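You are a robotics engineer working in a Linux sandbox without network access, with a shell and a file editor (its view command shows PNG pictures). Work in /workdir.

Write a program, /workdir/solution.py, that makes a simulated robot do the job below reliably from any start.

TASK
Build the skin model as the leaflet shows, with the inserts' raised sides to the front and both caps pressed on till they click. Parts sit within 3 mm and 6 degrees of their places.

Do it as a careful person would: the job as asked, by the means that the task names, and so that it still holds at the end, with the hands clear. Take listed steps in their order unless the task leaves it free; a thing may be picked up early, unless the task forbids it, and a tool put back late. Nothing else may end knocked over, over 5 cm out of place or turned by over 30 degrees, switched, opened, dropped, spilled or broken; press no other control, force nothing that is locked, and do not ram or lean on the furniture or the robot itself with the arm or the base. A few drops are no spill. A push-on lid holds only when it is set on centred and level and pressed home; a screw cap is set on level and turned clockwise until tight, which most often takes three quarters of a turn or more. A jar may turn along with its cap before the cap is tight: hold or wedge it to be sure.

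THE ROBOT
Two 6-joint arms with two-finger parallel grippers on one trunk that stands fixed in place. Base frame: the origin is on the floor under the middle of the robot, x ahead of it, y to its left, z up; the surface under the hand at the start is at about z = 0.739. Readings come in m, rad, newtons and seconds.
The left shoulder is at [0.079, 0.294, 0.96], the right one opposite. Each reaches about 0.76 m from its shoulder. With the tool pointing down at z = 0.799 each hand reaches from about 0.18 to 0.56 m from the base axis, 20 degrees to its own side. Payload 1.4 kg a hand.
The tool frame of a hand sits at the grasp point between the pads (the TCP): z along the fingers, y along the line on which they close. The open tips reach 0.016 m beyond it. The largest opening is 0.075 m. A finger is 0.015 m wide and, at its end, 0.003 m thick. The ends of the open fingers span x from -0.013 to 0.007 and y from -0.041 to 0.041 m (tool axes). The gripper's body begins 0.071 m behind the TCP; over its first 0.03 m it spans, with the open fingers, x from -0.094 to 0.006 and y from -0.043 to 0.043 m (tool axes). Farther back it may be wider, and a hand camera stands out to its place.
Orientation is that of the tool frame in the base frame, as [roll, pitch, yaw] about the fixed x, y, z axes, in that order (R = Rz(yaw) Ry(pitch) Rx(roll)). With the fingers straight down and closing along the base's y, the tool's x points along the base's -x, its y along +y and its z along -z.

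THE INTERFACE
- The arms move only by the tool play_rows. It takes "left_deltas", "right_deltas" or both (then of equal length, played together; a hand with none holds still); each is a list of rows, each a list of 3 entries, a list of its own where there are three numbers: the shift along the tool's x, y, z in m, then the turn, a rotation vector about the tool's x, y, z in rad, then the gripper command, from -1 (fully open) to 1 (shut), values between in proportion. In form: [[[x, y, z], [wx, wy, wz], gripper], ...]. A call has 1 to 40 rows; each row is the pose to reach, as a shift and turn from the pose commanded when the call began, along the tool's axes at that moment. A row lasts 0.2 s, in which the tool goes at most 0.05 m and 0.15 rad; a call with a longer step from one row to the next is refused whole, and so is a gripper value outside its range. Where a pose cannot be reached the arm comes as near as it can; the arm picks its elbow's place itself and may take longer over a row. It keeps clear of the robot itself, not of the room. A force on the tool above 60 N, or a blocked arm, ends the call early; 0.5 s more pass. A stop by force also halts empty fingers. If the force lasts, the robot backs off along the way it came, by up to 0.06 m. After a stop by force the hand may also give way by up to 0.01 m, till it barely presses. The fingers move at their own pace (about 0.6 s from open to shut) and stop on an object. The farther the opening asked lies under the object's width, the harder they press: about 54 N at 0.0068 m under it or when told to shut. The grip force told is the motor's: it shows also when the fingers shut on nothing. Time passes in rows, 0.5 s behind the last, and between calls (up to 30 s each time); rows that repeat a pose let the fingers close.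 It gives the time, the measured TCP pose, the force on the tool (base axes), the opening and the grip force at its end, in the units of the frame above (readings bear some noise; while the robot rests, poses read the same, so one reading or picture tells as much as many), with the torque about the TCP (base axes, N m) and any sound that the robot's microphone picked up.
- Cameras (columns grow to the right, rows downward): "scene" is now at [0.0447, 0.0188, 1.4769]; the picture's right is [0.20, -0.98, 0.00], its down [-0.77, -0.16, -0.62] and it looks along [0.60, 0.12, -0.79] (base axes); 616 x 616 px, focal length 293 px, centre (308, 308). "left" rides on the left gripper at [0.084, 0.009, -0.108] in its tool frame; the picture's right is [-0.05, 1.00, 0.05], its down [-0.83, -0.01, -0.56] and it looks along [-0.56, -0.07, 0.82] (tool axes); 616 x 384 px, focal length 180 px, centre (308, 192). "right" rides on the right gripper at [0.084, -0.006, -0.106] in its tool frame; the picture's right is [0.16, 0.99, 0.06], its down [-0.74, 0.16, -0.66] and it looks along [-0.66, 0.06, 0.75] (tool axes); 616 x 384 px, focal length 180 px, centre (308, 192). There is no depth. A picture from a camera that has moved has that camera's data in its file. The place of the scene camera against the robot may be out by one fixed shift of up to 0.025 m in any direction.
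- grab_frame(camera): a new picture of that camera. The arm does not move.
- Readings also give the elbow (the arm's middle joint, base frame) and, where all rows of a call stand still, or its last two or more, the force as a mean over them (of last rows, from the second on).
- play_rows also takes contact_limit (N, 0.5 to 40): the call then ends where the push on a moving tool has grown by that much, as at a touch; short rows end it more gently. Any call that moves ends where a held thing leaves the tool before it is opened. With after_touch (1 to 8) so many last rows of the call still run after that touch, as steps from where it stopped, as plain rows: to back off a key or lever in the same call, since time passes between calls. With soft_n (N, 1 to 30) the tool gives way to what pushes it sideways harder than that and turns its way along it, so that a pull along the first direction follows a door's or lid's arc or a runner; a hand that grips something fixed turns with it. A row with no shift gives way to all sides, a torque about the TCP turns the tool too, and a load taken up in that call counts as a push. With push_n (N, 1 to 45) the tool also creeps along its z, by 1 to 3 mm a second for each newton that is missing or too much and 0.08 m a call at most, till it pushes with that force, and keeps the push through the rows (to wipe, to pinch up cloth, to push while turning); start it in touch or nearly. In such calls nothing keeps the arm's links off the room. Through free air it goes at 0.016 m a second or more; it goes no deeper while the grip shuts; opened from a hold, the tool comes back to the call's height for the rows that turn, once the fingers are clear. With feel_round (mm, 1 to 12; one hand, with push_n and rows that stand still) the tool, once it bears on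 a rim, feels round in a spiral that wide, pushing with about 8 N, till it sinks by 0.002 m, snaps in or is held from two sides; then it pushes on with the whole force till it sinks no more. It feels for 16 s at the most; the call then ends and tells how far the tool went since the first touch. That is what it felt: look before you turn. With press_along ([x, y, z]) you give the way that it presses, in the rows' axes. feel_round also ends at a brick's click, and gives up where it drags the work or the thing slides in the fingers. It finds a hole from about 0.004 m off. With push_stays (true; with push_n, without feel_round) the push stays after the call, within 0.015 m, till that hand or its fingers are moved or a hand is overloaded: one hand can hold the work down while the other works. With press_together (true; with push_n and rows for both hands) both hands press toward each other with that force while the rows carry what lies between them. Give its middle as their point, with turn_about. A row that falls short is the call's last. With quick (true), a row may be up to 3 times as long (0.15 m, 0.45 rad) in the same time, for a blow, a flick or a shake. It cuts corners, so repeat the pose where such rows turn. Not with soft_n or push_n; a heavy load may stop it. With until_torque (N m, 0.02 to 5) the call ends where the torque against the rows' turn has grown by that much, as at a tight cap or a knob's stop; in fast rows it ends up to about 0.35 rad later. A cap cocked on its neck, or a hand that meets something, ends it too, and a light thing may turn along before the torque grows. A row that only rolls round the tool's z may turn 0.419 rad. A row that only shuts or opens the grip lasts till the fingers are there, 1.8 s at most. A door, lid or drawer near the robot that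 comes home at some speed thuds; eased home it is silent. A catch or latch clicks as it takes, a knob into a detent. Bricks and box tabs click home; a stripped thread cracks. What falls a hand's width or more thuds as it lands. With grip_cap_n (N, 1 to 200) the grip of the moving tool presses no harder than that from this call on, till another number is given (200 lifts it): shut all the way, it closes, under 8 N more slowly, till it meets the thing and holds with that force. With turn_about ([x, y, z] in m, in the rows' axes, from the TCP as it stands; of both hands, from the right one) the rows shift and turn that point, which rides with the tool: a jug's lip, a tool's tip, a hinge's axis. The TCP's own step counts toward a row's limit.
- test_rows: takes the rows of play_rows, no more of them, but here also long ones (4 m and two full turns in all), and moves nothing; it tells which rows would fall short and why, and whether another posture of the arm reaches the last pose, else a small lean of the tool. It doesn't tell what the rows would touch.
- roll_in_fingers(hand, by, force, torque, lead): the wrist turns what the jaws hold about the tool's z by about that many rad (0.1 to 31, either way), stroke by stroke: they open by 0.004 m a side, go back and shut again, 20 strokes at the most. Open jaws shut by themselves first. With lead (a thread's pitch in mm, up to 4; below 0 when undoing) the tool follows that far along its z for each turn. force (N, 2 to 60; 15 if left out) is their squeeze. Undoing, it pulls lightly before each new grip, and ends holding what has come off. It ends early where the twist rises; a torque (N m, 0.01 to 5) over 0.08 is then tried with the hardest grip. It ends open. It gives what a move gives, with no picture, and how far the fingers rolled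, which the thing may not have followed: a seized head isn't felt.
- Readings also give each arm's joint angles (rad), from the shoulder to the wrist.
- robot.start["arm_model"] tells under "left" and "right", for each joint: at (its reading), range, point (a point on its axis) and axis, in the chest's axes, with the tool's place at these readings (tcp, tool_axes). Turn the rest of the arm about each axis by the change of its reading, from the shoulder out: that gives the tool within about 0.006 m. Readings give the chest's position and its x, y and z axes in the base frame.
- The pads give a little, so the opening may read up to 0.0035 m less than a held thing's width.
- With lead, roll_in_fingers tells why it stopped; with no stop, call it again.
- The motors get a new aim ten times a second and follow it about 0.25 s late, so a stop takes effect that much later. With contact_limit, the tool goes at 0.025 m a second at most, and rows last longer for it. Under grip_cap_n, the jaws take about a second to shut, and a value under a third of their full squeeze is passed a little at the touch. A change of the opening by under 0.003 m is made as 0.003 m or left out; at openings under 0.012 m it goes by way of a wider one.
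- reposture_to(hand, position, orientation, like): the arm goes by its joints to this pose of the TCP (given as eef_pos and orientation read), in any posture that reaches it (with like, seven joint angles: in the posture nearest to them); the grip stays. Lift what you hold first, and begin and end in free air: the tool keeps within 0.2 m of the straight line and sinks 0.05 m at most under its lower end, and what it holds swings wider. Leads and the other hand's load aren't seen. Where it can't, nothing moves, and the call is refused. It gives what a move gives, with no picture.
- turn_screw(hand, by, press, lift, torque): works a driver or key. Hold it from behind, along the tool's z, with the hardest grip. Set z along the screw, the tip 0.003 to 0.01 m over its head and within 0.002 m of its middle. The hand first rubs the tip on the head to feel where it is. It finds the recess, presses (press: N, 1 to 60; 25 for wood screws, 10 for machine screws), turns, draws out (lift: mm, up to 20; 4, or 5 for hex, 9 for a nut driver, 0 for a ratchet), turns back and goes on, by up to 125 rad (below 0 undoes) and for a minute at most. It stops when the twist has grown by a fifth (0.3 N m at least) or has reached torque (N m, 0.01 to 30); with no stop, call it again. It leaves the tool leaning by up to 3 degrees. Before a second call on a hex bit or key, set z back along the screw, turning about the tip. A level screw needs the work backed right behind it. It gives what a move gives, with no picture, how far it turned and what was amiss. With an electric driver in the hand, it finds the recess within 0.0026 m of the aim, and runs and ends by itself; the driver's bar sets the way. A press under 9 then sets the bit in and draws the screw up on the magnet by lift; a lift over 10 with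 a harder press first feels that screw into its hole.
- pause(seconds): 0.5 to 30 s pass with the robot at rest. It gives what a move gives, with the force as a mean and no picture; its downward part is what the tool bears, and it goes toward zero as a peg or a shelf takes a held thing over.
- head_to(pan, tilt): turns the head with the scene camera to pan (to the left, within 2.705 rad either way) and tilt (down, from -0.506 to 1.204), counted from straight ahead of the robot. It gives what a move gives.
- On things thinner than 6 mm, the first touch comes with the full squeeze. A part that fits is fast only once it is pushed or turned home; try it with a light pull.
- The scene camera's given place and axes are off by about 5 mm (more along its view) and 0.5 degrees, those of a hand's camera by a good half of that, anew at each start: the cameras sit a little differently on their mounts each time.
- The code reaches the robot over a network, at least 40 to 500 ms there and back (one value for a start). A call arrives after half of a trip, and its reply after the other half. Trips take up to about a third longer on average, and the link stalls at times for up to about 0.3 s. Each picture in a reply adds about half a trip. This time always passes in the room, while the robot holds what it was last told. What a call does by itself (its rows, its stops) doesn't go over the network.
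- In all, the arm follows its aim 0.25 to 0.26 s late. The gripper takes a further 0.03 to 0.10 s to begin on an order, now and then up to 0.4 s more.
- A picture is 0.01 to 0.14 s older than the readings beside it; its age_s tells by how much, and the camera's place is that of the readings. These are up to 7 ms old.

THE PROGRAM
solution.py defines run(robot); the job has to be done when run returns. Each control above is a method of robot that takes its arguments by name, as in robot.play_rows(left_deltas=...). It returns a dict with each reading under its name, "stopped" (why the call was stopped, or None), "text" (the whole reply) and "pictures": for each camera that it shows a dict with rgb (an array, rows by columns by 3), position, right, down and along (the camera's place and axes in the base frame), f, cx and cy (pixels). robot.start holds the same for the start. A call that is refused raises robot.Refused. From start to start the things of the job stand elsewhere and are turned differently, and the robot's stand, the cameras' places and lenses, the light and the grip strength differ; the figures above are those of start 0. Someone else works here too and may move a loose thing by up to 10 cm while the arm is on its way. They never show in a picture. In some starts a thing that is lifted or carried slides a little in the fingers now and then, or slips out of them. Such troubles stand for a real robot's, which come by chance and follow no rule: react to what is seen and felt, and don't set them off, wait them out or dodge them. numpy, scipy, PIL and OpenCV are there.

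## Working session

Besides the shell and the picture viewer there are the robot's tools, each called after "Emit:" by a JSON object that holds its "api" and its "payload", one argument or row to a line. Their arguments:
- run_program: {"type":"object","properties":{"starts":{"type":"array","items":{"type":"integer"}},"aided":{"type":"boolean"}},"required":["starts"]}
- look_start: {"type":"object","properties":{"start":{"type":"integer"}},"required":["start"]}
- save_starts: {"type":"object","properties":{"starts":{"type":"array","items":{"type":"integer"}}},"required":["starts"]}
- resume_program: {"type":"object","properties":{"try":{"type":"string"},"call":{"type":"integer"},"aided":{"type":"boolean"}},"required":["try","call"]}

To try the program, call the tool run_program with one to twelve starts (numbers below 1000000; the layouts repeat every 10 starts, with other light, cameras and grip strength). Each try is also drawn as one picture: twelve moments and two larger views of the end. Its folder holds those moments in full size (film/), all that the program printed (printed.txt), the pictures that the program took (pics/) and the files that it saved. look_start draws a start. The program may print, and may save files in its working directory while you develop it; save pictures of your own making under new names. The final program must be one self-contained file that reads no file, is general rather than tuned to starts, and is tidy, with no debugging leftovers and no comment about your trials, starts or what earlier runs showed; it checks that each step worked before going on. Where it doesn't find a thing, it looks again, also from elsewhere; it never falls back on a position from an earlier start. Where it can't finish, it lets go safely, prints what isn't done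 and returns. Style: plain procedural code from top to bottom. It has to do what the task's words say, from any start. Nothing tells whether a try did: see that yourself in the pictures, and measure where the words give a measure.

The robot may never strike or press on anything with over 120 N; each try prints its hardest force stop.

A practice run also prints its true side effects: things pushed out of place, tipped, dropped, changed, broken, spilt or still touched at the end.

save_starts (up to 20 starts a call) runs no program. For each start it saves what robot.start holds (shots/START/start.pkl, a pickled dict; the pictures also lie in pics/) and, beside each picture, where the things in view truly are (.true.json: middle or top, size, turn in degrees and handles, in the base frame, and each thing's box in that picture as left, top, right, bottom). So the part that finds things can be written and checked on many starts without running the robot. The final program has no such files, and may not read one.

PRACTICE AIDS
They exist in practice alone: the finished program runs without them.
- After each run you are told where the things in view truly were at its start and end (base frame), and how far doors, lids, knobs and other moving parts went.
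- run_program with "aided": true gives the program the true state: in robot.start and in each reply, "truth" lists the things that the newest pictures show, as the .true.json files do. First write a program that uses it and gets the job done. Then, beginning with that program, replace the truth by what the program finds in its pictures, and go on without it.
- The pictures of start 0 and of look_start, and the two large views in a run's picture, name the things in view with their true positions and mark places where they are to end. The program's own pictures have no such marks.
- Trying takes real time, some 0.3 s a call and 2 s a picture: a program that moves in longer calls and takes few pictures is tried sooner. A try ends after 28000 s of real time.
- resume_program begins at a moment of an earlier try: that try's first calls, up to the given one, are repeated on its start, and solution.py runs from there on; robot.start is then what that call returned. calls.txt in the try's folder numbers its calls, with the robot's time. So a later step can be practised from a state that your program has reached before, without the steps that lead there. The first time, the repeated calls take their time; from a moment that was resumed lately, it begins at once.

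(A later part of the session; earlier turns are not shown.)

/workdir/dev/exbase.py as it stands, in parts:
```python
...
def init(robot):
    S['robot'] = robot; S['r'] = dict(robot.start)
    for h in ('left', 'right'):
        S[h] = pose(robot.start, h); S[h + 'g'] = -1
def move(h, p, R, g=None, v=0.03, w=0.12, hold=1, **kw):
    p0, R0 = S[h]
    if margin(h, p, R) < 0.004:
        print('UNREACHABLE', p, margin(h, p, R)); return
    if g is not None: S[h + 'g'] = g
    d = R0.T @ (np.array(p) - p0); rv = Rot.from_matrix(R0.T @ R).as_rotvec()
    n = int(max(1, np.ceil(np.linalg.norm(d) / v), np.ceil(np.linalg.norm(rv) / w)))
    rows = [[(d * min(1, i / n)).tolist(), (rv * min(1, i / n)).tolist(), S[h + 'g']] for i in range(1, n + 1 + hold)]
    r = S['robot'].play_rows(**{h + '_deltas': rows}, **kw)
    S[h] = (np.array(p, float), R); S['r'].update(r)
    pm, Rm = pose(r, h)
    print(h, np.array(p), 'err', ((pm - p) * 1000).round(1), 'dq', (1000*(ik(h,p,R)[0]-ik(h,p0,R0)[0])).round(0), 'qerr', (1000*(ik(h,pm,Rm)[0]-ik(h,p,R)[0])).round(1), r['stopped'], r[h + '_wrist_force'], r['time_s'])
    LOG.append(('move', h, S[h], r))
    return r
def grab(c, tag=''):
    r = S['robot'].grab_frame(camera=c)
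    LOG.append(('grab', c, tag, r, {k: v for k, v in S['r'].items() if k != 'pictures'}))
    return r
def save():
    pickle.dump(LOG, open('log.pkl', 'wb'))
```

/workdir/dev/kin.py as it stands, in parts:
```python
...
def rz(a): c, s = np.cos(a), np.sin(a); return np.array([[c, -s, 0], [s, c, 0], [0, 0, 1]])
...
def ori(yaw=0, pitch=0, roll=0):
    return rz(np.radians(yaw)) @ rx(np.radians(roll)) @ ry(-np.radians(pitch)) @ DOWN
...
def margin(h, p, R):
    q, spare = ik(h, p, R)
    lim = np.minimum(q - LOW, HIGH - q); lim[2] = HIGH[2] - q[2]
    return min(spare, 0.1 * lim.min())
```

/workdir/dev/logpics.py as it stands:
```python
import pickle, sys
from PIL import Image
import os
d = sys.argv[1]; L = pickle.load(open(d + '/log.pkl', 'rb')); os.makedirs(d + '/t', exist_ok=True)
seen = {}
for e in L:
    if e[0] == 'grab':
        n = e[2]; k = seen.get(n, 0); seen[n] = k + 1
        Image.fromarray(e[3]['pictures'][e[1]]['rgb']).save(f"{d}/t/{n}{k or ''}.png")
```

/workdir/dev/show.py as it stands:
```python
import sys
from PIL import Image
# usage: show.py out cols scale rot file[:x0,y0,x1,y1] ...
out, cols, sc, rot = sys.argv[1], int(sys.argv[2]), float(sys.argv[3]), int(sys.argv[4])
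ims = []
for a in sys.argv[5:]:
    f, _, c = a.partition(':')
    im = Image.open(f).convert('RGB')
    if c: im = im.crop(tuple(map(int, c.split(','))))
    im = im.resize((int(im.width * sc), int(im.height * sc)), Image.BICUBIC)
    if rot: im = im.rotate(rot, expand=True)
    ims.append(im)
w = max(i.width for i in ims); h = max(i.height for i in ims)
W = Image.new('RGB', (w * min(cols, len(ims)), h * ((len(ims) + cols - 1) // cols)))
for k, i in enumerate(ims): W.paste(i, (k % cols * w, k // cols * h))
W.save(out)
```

View /workdir/tmp/a.png

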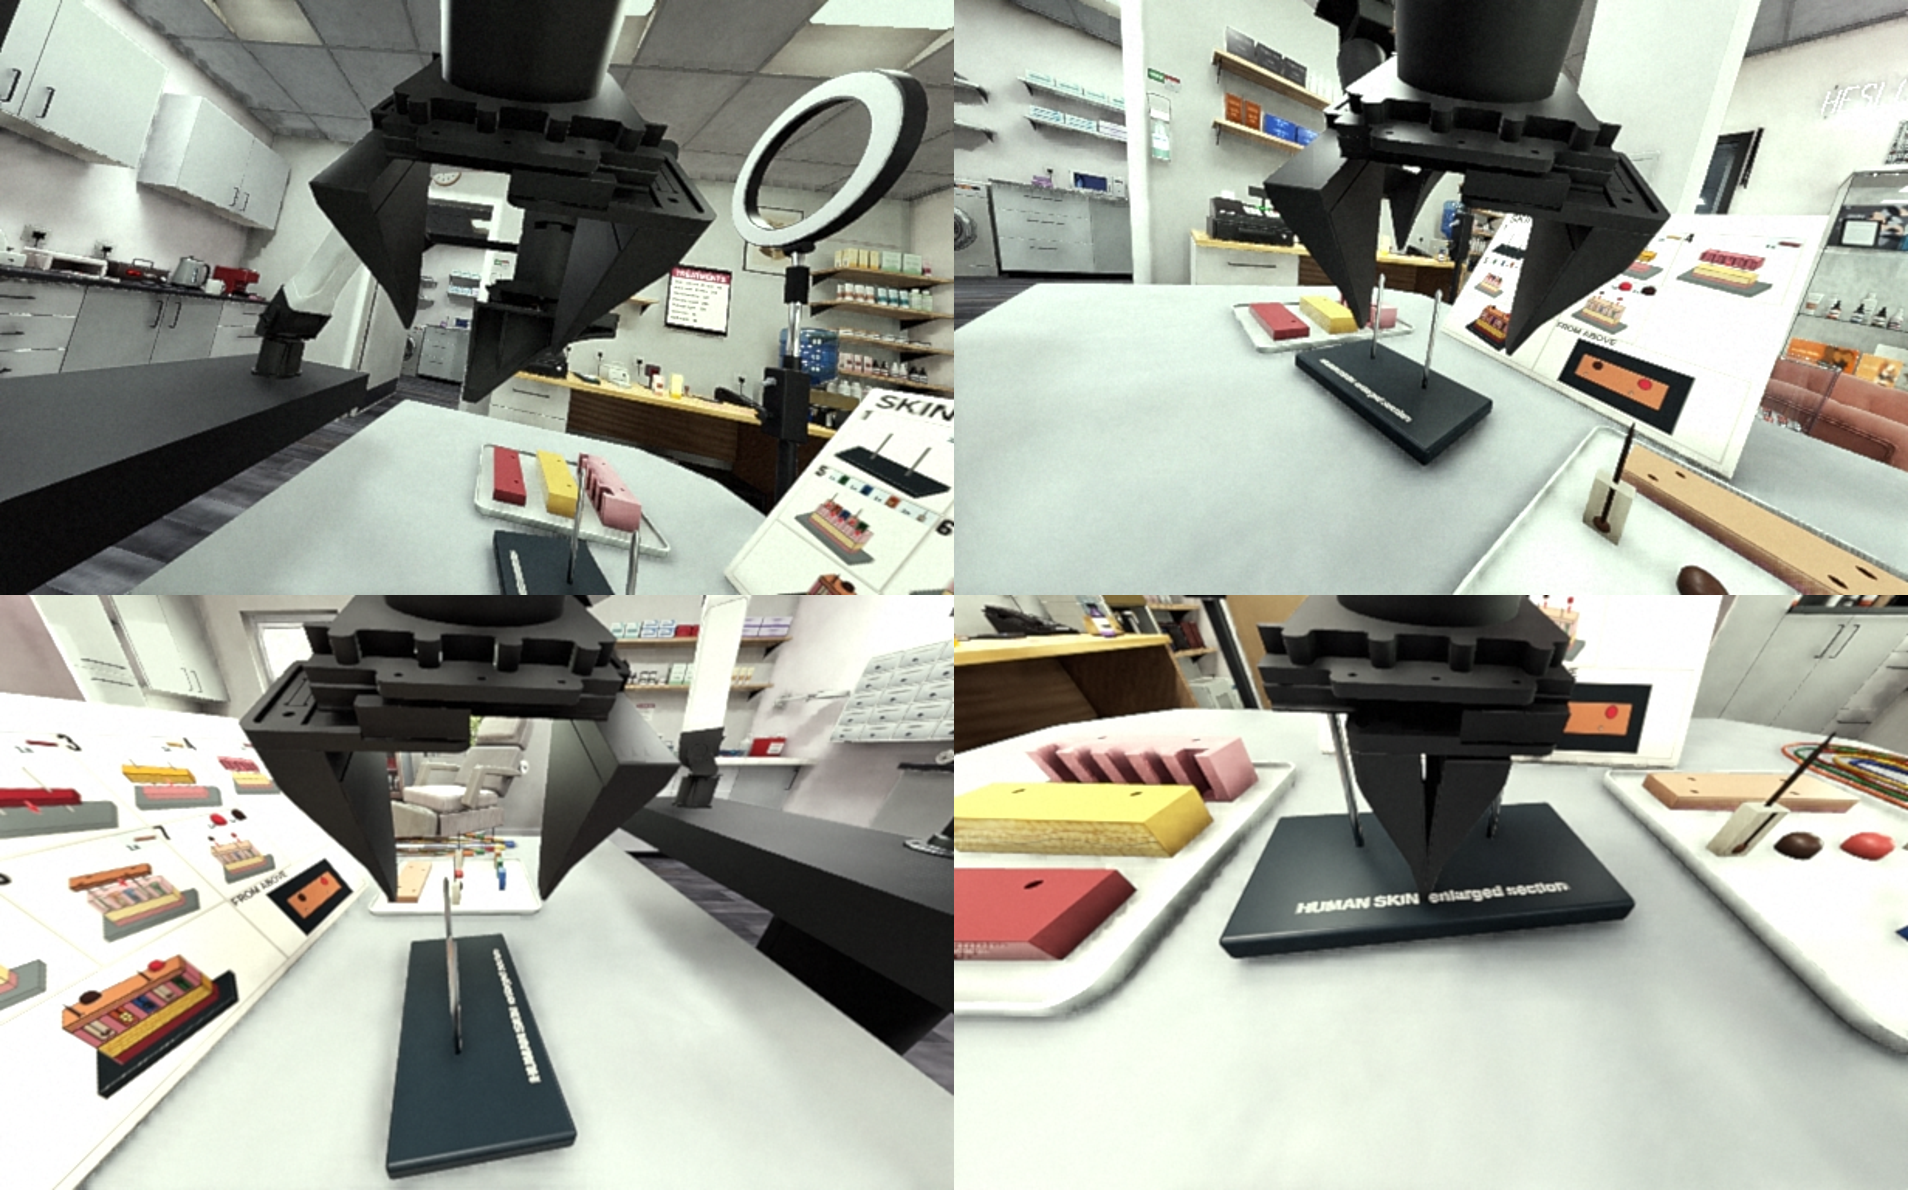

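```bash
cd /workdir; cat > dev/pnp0.py <<'EOF'
import pickle, numpy as np, cv2
from scipy.optimize import least_squares
from scipy.spatial.transform import Rotation as Rot
np.set_printoptions(precision=2,suppress=True,linewidth=200)
L=pickle.load(open('/workdir/runs/004_start0/log.pkl','rb'))
G={}
for e in L:
    if e[0]=='grab':
        n=e[2]
        while n in G: n+='_'
        G[n]=e[3]['pictures'][e[1]]
def pnp(c,X,uv):
    K=np.array([[c['f'],0,c['cx']],[0,c['f'],c['cy']],[0,0,1]])
    ok,r,t=cv2.solvePnP(np.array(X,float),np.array(uv,float),K,None,flags=cv2.SOLVEPNP_SQPNP)
    r,t=cv2.solvePnPRefineLM(np.array(X,float),np.array(uv,float),K,None,r,t)
    print('res',(cv2.projectPoints(np.array(X,float),r,t,K,None)[0][:,0]-uv).ravel())
    R=cv2.Rodrigues(r)[0]; return R.T,-R.T@t[:,0],K
def back(P,uv,ax,val):
    R,o,K=P; d=R@np.linalg.inv(K)@[*uv,1]; return o+d*(val-o[ax])/d[ax]
f=lambda x,y:(500-(x-960)/2.4,260-(y-624)/2.4)
P=pnp(G['derm4'],[(-77.5,25,41),(77.5,25,41),(77.5,-25,41),(77.5,-25,0),(-77.5,-25,41)],[f(1130,932),f(1690,882),f(1869,997),f(1836,1169),f(960,1097)])
for n,p in dict(h1=(1247,947),h2=(1595,913),s5bl=(1630,960),s5br=(1752,949),s5fl=(1697,1003),lip=(1718,1001),lipf=(1731,1015),lipl=(1672,1021),liplb=(1660,1008),s1bl=(1076,1023),lip5=(1818,1003)).items(): print(n,back(P,f(*p),2,41))
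print('floor',back(P,f(1790,1160),1,-25))
f=lambda x,y:(616-(x-954)/1.55,384-(y-595)/1.55)
P=pnp(G['x_'],[(-106.5,-58,11),(106.5,-58,11),(106.5,58,11),(-106.5,58,11),(-106.5,-58,1),(106.5,-58,1)],[f(1220,938),f(1636,903),f(1551,802),f(1283,814),f(1228,957),f(1624,920)])
print(back(P,f(1360,845),2,12),back(P,f(1491,836),2,12))
EOF
python3 dev/pnp0.py
```

```text
res [-2.53  1.38  2.53  0.16 -0.75  0.69  0.21 -0.84  0.61 -0.83]
h1 [-44.63  10.93  41.  ]
h2 [43.43 12.03 41.  ]
s5bl [41.01 -8.18 41.  ]
s5br [68.81 -8.62 41.  ]
s5fl [ 45.6  -22.22  41.  ]
lip [ 49.67 -22.3   41.  ]
lipf [ 49.24 -25.83  41.  ]
lipl [ 38.32 -25.67  41.  ]
liplb [ 38.27 -22.43  41.  ]
s1bl [-69.94 -10.23  41.  ]
lip5 [ 66.5  -25.38  41.  ]
floor [ 66.74 -25.     4.66]
res [ 0.75 -1.97  0.34 -2.04  1.25  0.29  0.53 -0.57 -1.01  2.95 -1.35  1.37]
[-44.48  11.5   12.  ] [45.21 12.9  12.  ]
```

```bash
cd /workdir; cat > dev/lines.py <<'EOF'
import pickle, numpy as np, cv2, sys
from scipy.ndimage import map_coordinates
np.set_printoptions(precision=2,suppress=True,linewidth=200)
def trace(im,a,b):
    g=im.astype(float).mean(2); a=np.array(a);b=np.array(b); t=(b-a)/np.linalg.norm(b-a); n=np.array([-t[1],t[0]])
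    o=[]
    for s in np.linspace(0.03,0.97,16):
        k=np.arange(-7,7.01,.25)
        P=(a+s*(b-a))[None,None]+k[:,None,None]*n+np.arange(-3,4)[None,:,None]*t
        pr=map_coordinates(g,[P[...,1]-.5,P[...,0]-.5],order=3,mode='nearest').mean(1); d=np.abs(np.gradient(pr)); i=d.argmax(); w=np.maximum(d-d[i]/2,0)*(abs(k-k[i])<2); o.append((w*k).sum()/w.sum())
    o=np.array(o); s=np.linspace(-1,1,16); print(a,b,o-np.polyval(np.polyfit(s,o,1),s))
im=cv2.imread('runs/004_start0/t/finger.png'); f=lambda x,y:(616-x/1.55,384-y/1.55)
trace(im,f(150,590),f(400,402)); trace(im,f(0,485),f(360,375))
im=cv2.imread('runs/004_start0/t/derm4.png'); f=lambda x,y:(500-(x-960)/2.4,260-(y-624)/2.4)
trace(im,f(1130,932),f(1690,882))
im=cv2.imread('runs/004_start0/t/leaf2.png'); f=lambda x,y:(500-(x-960)/2.4,300-(y)/2.4)
trace(im,f(1142,542),f(1915,402))
im=cv2.imread('runs/003_start0/pics/002_scene.png')
trace(im,(180,447),(560,515))
EOF
python3 dev/lines.py
```

```text
[519.23   3.35] [357.94 124.65] [-0.02 -0.07 -0.11 -0.01 -0.    0.09  0.11 -0.05  0.05  0.13  0.02  0.01  0.06  0.04 -0.11 -0.12]
[616.   71.1] [383.74 142.06] [-4.11 -2.46 -5.22  3.19  2.94  3.14  2.94  2.4   1.83  1.21  0.59  0.05 -0.78 -1.27 -1.95 -2.49]
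[429.17 131.67] [195.83 152.5 ] [-0.52 -0.41 -0.4  -0.08  0.07  0.01  0.24  0.4   0.38  0.57  0.67  0.76  1.01  0.93 -3.95  0.31]
[424.17  74.17] [102.08 132.5 ] [-0.08  0.02  0.02 -0.02  0.09 -0.15 -0.06 -0.14  0.17 -0.17  0.27  0.48  0.16 -0.35 -0.1  -0.14]
[180 447] [560 515] [-3.34  3.49  2.92 -3.92  3.87  7.84 -3.67 -1.21 -3.58 -3.28 -3.32 -2.17 -0.66  0.86  2.3   3.87]
```

```bash
cd /workdir; cat > dev/ex3.py <<'EOF'
def look(h, p, yaw, pitch, tag, **kw):
    p = np.array(p, float)
    for pt in range(pitch, 61, 5):
        if margin(h, p, ori(yaw, pt)) > 0.008:
            move(h, p, ori(yaw, pt), **kw)
            if tag: grab(h, tag)
            return
    print('skip', tag)
def run(robot):
    init(robot)
    try:
        move('left', [0.25, 0.5, 1.0], ori()); move('right', [0.25, -0.5, 1.0], ori())
        robot.head_to(pan=0.1, tilt=0.95)
        T = {}
        for t in sorted(grab('scene', 'over')['truth'], key=lambda t: -t['centre'][1]):
            n = t['name'].split()[0]
            T[n + '2' if n in T else n] = t
        def at(n, x, y, z):
            t = T[n]; return np.array(t['centre'][:2] + [t['foot_top_z'][0]]) + rz(np.radians(t['yaw'])) @ [x, y, z]
        yw = lambda n: T[n]['yaw'] + 90
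        z0 = T['skin']['foot_top_z'][0]
        look('left', at('muscle', 0, 0, 0.15), 0, 0, 'high')
        look('left', at('muscle', 0, 0.03, 0.07), 0, 5, 'muscle')
        look('left', at('muscle', -0.04, 0, 0.07), yw('muscle') - 90, 10, 'muscleend')
        look('left', at('fat', -0.04, 0, 0.08), yw('fat') - 85, 15, 'fatend')
        look('left', at('fat', 0, 0.02, 0.09), 0, 15, 'fat')
        look('left', at('dermis', 0, 0.02, 0.09), 0, 20, 'derm')
        look('left', at('dermis', 0, 0.02, 0.09), -25, 20, 'derml')
        look('left', at('dermis', 0, 0.02, 0.09), 25, 20, 'dermr')
        look('left', [0.6, 0.3, z0 + 0.22], 0, 40, '')
        ys = T['skin']['centre'][1]
        look('left', [0.64, ys + 0.05, z0 + 0.2], 0, 45, 'leaf')
        look('left', at('skin', 0, -0.02, 0.19), yw('skin'), 15, 'stand')
        look('left', at('skin', -0.05, -0.03, 0.18), yw('skin') - 45, 30, 'standd')
        look('left', at('skin', -0.08, -0.03, 0.17), yw('skin') - 75, 30, 'standend')
        look('left', [0.3, 0.35, z0 + 0.2], 0, 10, 'home')
        look('right', at('nerve', 0, 0, 0.17), 0, 0, 'rhigh')
        look('right', at('nerve', 0, 0.01, 0.07), 0, 10, 'ins')
        look('right', at('nerve', 0, 0.01, 0.07), 0, 40, 'insf')
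        look('right', at('nerve', 0, 0.0, 0.07), 60, 25, 'insr')
        look('right', at('nerve', 0, 0.0, 0.12), 0, 25, '')
        look('right', at('mole', 0, 0.02, 0.12), 0, 25, 'caps')
        look('right', at('mole', 0.025, 0.03, 0.085), 0, 30, 'capsf')
        look('right', at('mole', 0.025, 0.03, 0.125), 0, 30, '')
        look('right', at('epidermis', 0, 0.0, 0.125), 0, 20, 'epi')
        look('right', at('epidermis', 0, -0.03, 0.125), 45, 30, 'epir')
        look('right', at('nerve', 0, 0, 0.2), 20, 20, '')
        look('right', at('skin', 0.05, -0.03, 0.18), yw('skin') + 45, 30, 'rstand')
        look('right', [0.3, -0.35, z0 + 0.2], 0, 10, 'rhome')
        yaw = -25
        pin = at('skin', -0.0445, 0.012, 0.07); back = rz(np.radians(yaw)) @ [-0.05, 0, 0]
        look('left', pin + 2 * back + [0, 0, 0.1], yaw, 40, '')
        look('left', pin + back, yaw, 40, 'pin')
        look('left', pin, yaw, 40, 'pin')
        look('left', pin, yaw, 40, 'pinshut', g=1, hold=4)
        goal = np.array([0.38, 0.5 * ys + 0.0445, pin[2]])
        look('left', goal, yaw - yw('skin'), 40, 'pinmoved', v=0.008, w=0.03)
        look('left', goal, yaw - yw('skin'), 40, '', g=-1, hold=4)
        look('left', goal + [-0.05, 0.05, 0.1], yaw - yw('skin'), 40, 'pinafter')
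    finally:
        save()
EOF
cat dev/kin.py dev/exbase.py dev/ex3.py > solution.py; sed -i "s/^    print(h, np.array(p), 'err'/    0 and print(h, np.array(p), 'err'/" solution.py
```

```text
(no output)
```

Emit:
{"api": "run_program", "payload": {
  "starts": [0,1,5,7],
  "aided": true
}}

```text
start 0: the program ran to its end; ended at 86 s after 66 calls; force stops 0; side effects: none; picture: runs/005_start0/film.png
truly, at the start (base frame, m): skin model stand middle [0.517, 0.113, 0.803], turned -83.0 degrees; muscle layer middle [0.471, 0.369, 0.752], turned -90.0 degrees; fat layer middle [0.555, 0.368, 0.757], turned -92.0 degrees; dermis layer middle [0.64, 0.367, 0.763], turned -90.0 degrees; epidermis layer middle [0.625, -0.178, 0.75], turned -91.0 degrees; hair follicle insert middle [0.54, -0.104, 0.782], turned -86.0 degrees; oil gland insert middle [0.461, -0.254, 0.761], turned -93.0 degrees; sweat gland insert middle [0.461, -0.154, 0.761], turned -93.0 degrees; hair follicle insert middle [0.541, -0.253, 0.782], turned -91.0 degrees; nerve ending insert middle [0.461, -0.205, 0.761], turned -92.0 degrees; mole cap middle [0.54, -0.154, 0.751], turned -90.0 degrees; pimple cap middle [0.541, -0.204, 0.751], turned -90.0 degrees; blue plug middle [0.42, -0.415, 0.745], turned 82.0 degrees; blue plug middle [0.421, -0.389, 0.745], turned 83.0 degrees; yellow plug middle [0.445, -0.432, 0.745], turned -71.0 degrees; yellow plug middle [0.447, -0.373, 0.745], turned 84.0 degrees
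truly, at the end (base frame, m): skin model stand middle [0.434, 0.086, 0.803], turned -43.0 degrees; muscle layer middle [0.471, 0.369, 0.752], turned -90.0 degrees; fat layer middle [0.555, 0.368, 0.757], turned -92.0 degrees; dermis layer middle [0.64, 0.367, 0.763], turned -90.0 degrees; epidermis layer middle [0.625, -0.178, 0.75], turned -91.0 degrees; hair follicle insert middle [0.54, -0.104, 0.782], turned -86.0 degrees; oil gland insert middle [0.461, -0.254, 0.761], turned -93.0 degrees; sweat gland insert middle [0.461, -0.154, 0.761], turned -93.0 degrees; hair follicle insert middle [0.541, -0.253, 0.782], turned -91.0 degrees; nerve ending insert middle [0.461, -0.205, 0.761], turned -92.0 degrees; mole cap middle [0.54, -0.154, 0.751], turned -90.0 degrees; pimple cap middle [0.541, -0.204, 0.751], turned -90.0 degrees; blue plug middle [0.421, -0.389, 0.745], turned 83.0 degrees; blue plug middle [0.42, -0.415, 0.745], turned 82.0 degrees; yellow plug middle [0.447, -0.373, 0.745], turned 84.0 degrees; yellow plug middle [0.445, -0.432, 0.745], turned -71.0 degrees

start 1: the program ran to its end; ended at 87 s after 64 calls; force stops 0; side effects: none; picture: runs/005_start1/film.png
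truly, at the start (base frame, m): skin model stand middle [0.557, 0.004, 0.81], turned -101.0 degrees; muscle layer middle [0.49, 0.319, 0.759], turned -86.0 degrees; fat layer middle [0.573, 0.323, 0.765], turned -88.0 degrees; dermis layer middle [0.656, 0.327, 0.771], turned -87.0 degrees; epidermis layer middle [0.633, -0.25, 0.757], turned -92.0 degrees; hair follicle insert middle [0.55, -0.17, 0.79], turned -87.0 degrees; oil gland insert middle [0.471, -0.329, 0.769], turned -94.0 degrees; sweat gland insert middle [0.472, -0.222, 0.769], turned -93.0 degrees; hair follicle insert middle [0.549, -0.329, 0.79], turned -91.0 degrees; nerve ending insert middle [0.471, -0.276, 0.769], turned -92.0 degrees; mole cap middle [0.55, -0.223, 0.758], turned -90.0 degrees; pimple cap middle [0.549, -0.276, 0.758], turned -90.0 degrees; blue plug middle [0.428, -0.503, 0.753], turned 82.0 degrees; blue plug middle [0.429, -0.477, 0.753], turned 84.0 degrees; yellow plug middle [0.453, -0.519, 0.753], turned -71.0 degrees; yellow plug middle [0.454, -0.461, 0.753], turned 84.0 degrees
truly, at the end (base frame, m): skin model stand middle [0.435, 0.018, 0.81], turned -36.0 degrees; muscle layer middle [0.49, 0.319, 0.759], turned -86.0 degrees; fat layer middle [0.573, 0.323, 0.765], turned -88.0 degrees; dermis layer middle [0.656, 0.327, 0.771], turned -87.0 degrees; epidermis layer middle [0.633, -0.25, 0.757], turned -92.0 degrees; hair follicle insert middle [0.55, -0.17, 0.79], turned -87.0 degrees; oil gland insert middle [0.471, -0.329, 0.769], turned -94.0 degrees; sweat gland insert middle [0.472, -0.222, 0.769], turned -93.0 degrees; hair follicle insert middle [0.549, -0.329, 0.79], turned -91.0 degrees; nerve ending insert middle [0.471, -0.276, 0.769], turned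 -92.0 degrees; mole cap middle [0.55, -0.223, 0.758], turned -90.0 degrees; pimple cap middle [0.549, -0.276, 0.758], turned -90.0 degrees; blue plug middle [0.429, -0.477, 0.753], turned 84.0 degrees; yellow plug middle [0.454, -0.461, 0.753], turned 84.0 degrees; blue plug middle [0.428, -0.503, 0.753], turned 82.0 degrees; red plug middle [0.48, -0.446, 0.753], turned -80.0 degrees
skip fatend

start 5: the program ran to its end; ended at 89 s after 62 calls; force stops 0; side effects: none; picture: runs/005_start5/film.png
truly, at the start (base frame, m): skin model stand middle [0.482, 0.072, 0.813], turned -114.0 degrees; muscle layer middle [0.494, 0.387, 0.761], turned -99.0 degrees; fat layer middle [0.572, 0.372, 0.767], turned -101.0 degrees; dermis layer middle [0.651, 0.358, 0.773], turned -100.0 degrees; epidermis layer middle [0.581, -0.212, 0.759], turned -100.0 degrees; hair follicle insert middle [0.514, -0.122, 0.793], turned -95.0 degrees; oil gland insert middle [0.415, -0.266, 0.771], turned -102.0 degrees; sweat gland insert middle [0.432, -0.162, 0.771], turned -102.0 degrees; hair follicle insert middle [0.49, -0.278, 0.793], turned -100.0 degrees; nerve ending insert middle [0.423, -0.215, 0.771], turned -101.0 degrees; mole cap middle [0.506, -0.174, 0.76], turned -99.0 degrees; pimple cap middle [0.498, -0.226, 0.76], turned -99.0 degrees; blue plug middle [0.365, -0.426, 0.755], turned 77.0 degrees; blue plug middle [0.369, -0.4, 0.755], turned 79.0 degrees; yellow plug middle [0.389, -0.445, 0.755], turned -73.0 degrees; red plug middle [0.412, -0.464, 0.755], turned -88.0 degrees
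truly, at the end (base frame, m): skin model stand middle [0.544, 0.048, 0.813], turned -113.0 degrees; muscle layer middle [0.494, 0.387, 0.761], turned -99.0 degrees; fat layer middle [0.572, 0.372, 0.767], turned -101.0 degrees; dermis layer middle [0.651, 0.358, 0.773], turned -100.0 degrees; epidermis layer middle [0.581, -0.212, 0.759], turned -100.0 degrees; hair follicle insert middle [0.514, -0.122, 0.793], turned -95.0 degrees; oil gland insert middle [0.415, -0.266, 0.771], turned -102.0 degrees; sweat gland insert middle [0.432, -0.162, 0.771], turned -102.0 degrees; hair follicle insert middle [0.49, -0.278, 0.793], turned -100.0 degrees; nerve ending insert middle [0.423, -0.215, 0.771], turned -101.0 degrees; mole cap middle [0.506, -0.174, 0.76], turned -99.0 degrees; pimple cap middle [0.498, -0.226, 0.76], turned -99.0 degrees; blue plug middle [0.369, -0.4, 0.755], turned 79.0 degrees; blue plug middle [0.365, -0.426, 0.755], turned 77.0 degrees; yellow plug middle [0.395, -0.387, 0.755], turned 80.0 degrees; red plug middle [0.422, -0.375, 0.755], turned -86.0 degrees
skip muscleend
skip fatend

start 7: the program ran to its end; ended at 98 s after 66 calls; force stops 0; side effects: none; picture: runs/005_start7/film.png
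truly, at the start (base frame, m): skin model stand middle [0.478, 0.12, 0.799], turned -117.0 degrees; muscle layer middle [0.437, 0.399, 0.747], turned -93.0 degrees; fat layer middle [0.518, 0.393, 0.753], turned -95.0 degrees; dermis layer middle [0.599, 0.388, 0.759], turned -93.0 degrees; epidermis layer middle [0.577, -0.178, 0.745], turned -93.0 degrees; hair follicle insert middle [0.498, -0.1, 0.778], turned -88.0 degrees; oil gland insert middle [0.417, -0.249, 0.757], turned -95.0 degrees; sweat gland insert middle [0.42, -0.148, 0.757], turned -95.0 degrees; hair follicle insert middle [0.494, -0.251, 0.778], turned -93.0 degrees; nerve ending insert middle [0.419, -0.199, 0.757], turned -94.0 degrees; mole cap middle [0.497, -0.15, 0.746], turned -92.0 degrees; pimple cap middle [0.495, -0.201, 0.746], turned -92.0 degrees; blue plug middle [0.375, -0.406, 0.741], turned -77.0 degrees; blue plug middle [0.376, -0.38, 0.741], turned -82.0 degrees; yellow plug middle [0.4, -0.423, 0.741], turned -69.0 degrees; yellow plug middle [0.402, -0.365, 0.741], turned 66.0 degrees
truly, at the end (base frame, m): skin model stand middle [0.391, 0.125, 0.799], turned -70.0 degrees; muscle layer middle [0.437, 0.399, 0.747], turned -93.0 degrees; fat layer middle [0.518, 0.393, 0.753], turned -95.0 degrees; dermis layer middle [0.599, 0.388, 0.759], turned -93.0 degrees; epidermis layer middle [0.577, -0.178, 0.745], turned -93.0 degrees; hair follicle insert middle [0.498, -0.1, 0.778], turned -88.0 degrees; oil gland insert middle [0.417, -0.249, 0.757], turned -95.0 degrees; sweat gland insert middle [0.42, -0.148, 0.757], turned -95.0 degrees; hair follicle insert middle [0.494, -0.251, 0.778], turned -93.0 degrees; nerve ending insert middle [0.419, -0.199, 0.757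], turned -94.0 degrees; mole cap middle [0.497, -0.15, 0.746], turned -92.0 degrees; pimple cap middle [0.495, -0.201, 0.746], turned -92.0 degrees; blue plug middle [0.376, -0.38, 0.741], turned -82.0 degrees; blue plug middle [0.375, -0.406, 0.741], turned -77.0 degrees; yellow plug middle [0.402, -0.365, 0.741], turned 66.0 degrees; yellow plug middle [0.4, -0.423, 0.741], turned -69.0 degrees
```

```bash
cd /workdir
for s in 0 1 5 7; do python3 dev/logpics.py runs/005_start$s; done; python3 dev/show.py tmp/a.png 4 2 180 $(for t in leaf:160,20,400,200 standd:190,0,430,180 derm:190,10,430,190 capsf:190,0,430,180; do for s in 0 1 5 7; do echo runs/005_start$s/t/${t/:/.png:}; done; done)
```

```text
(no output)
```

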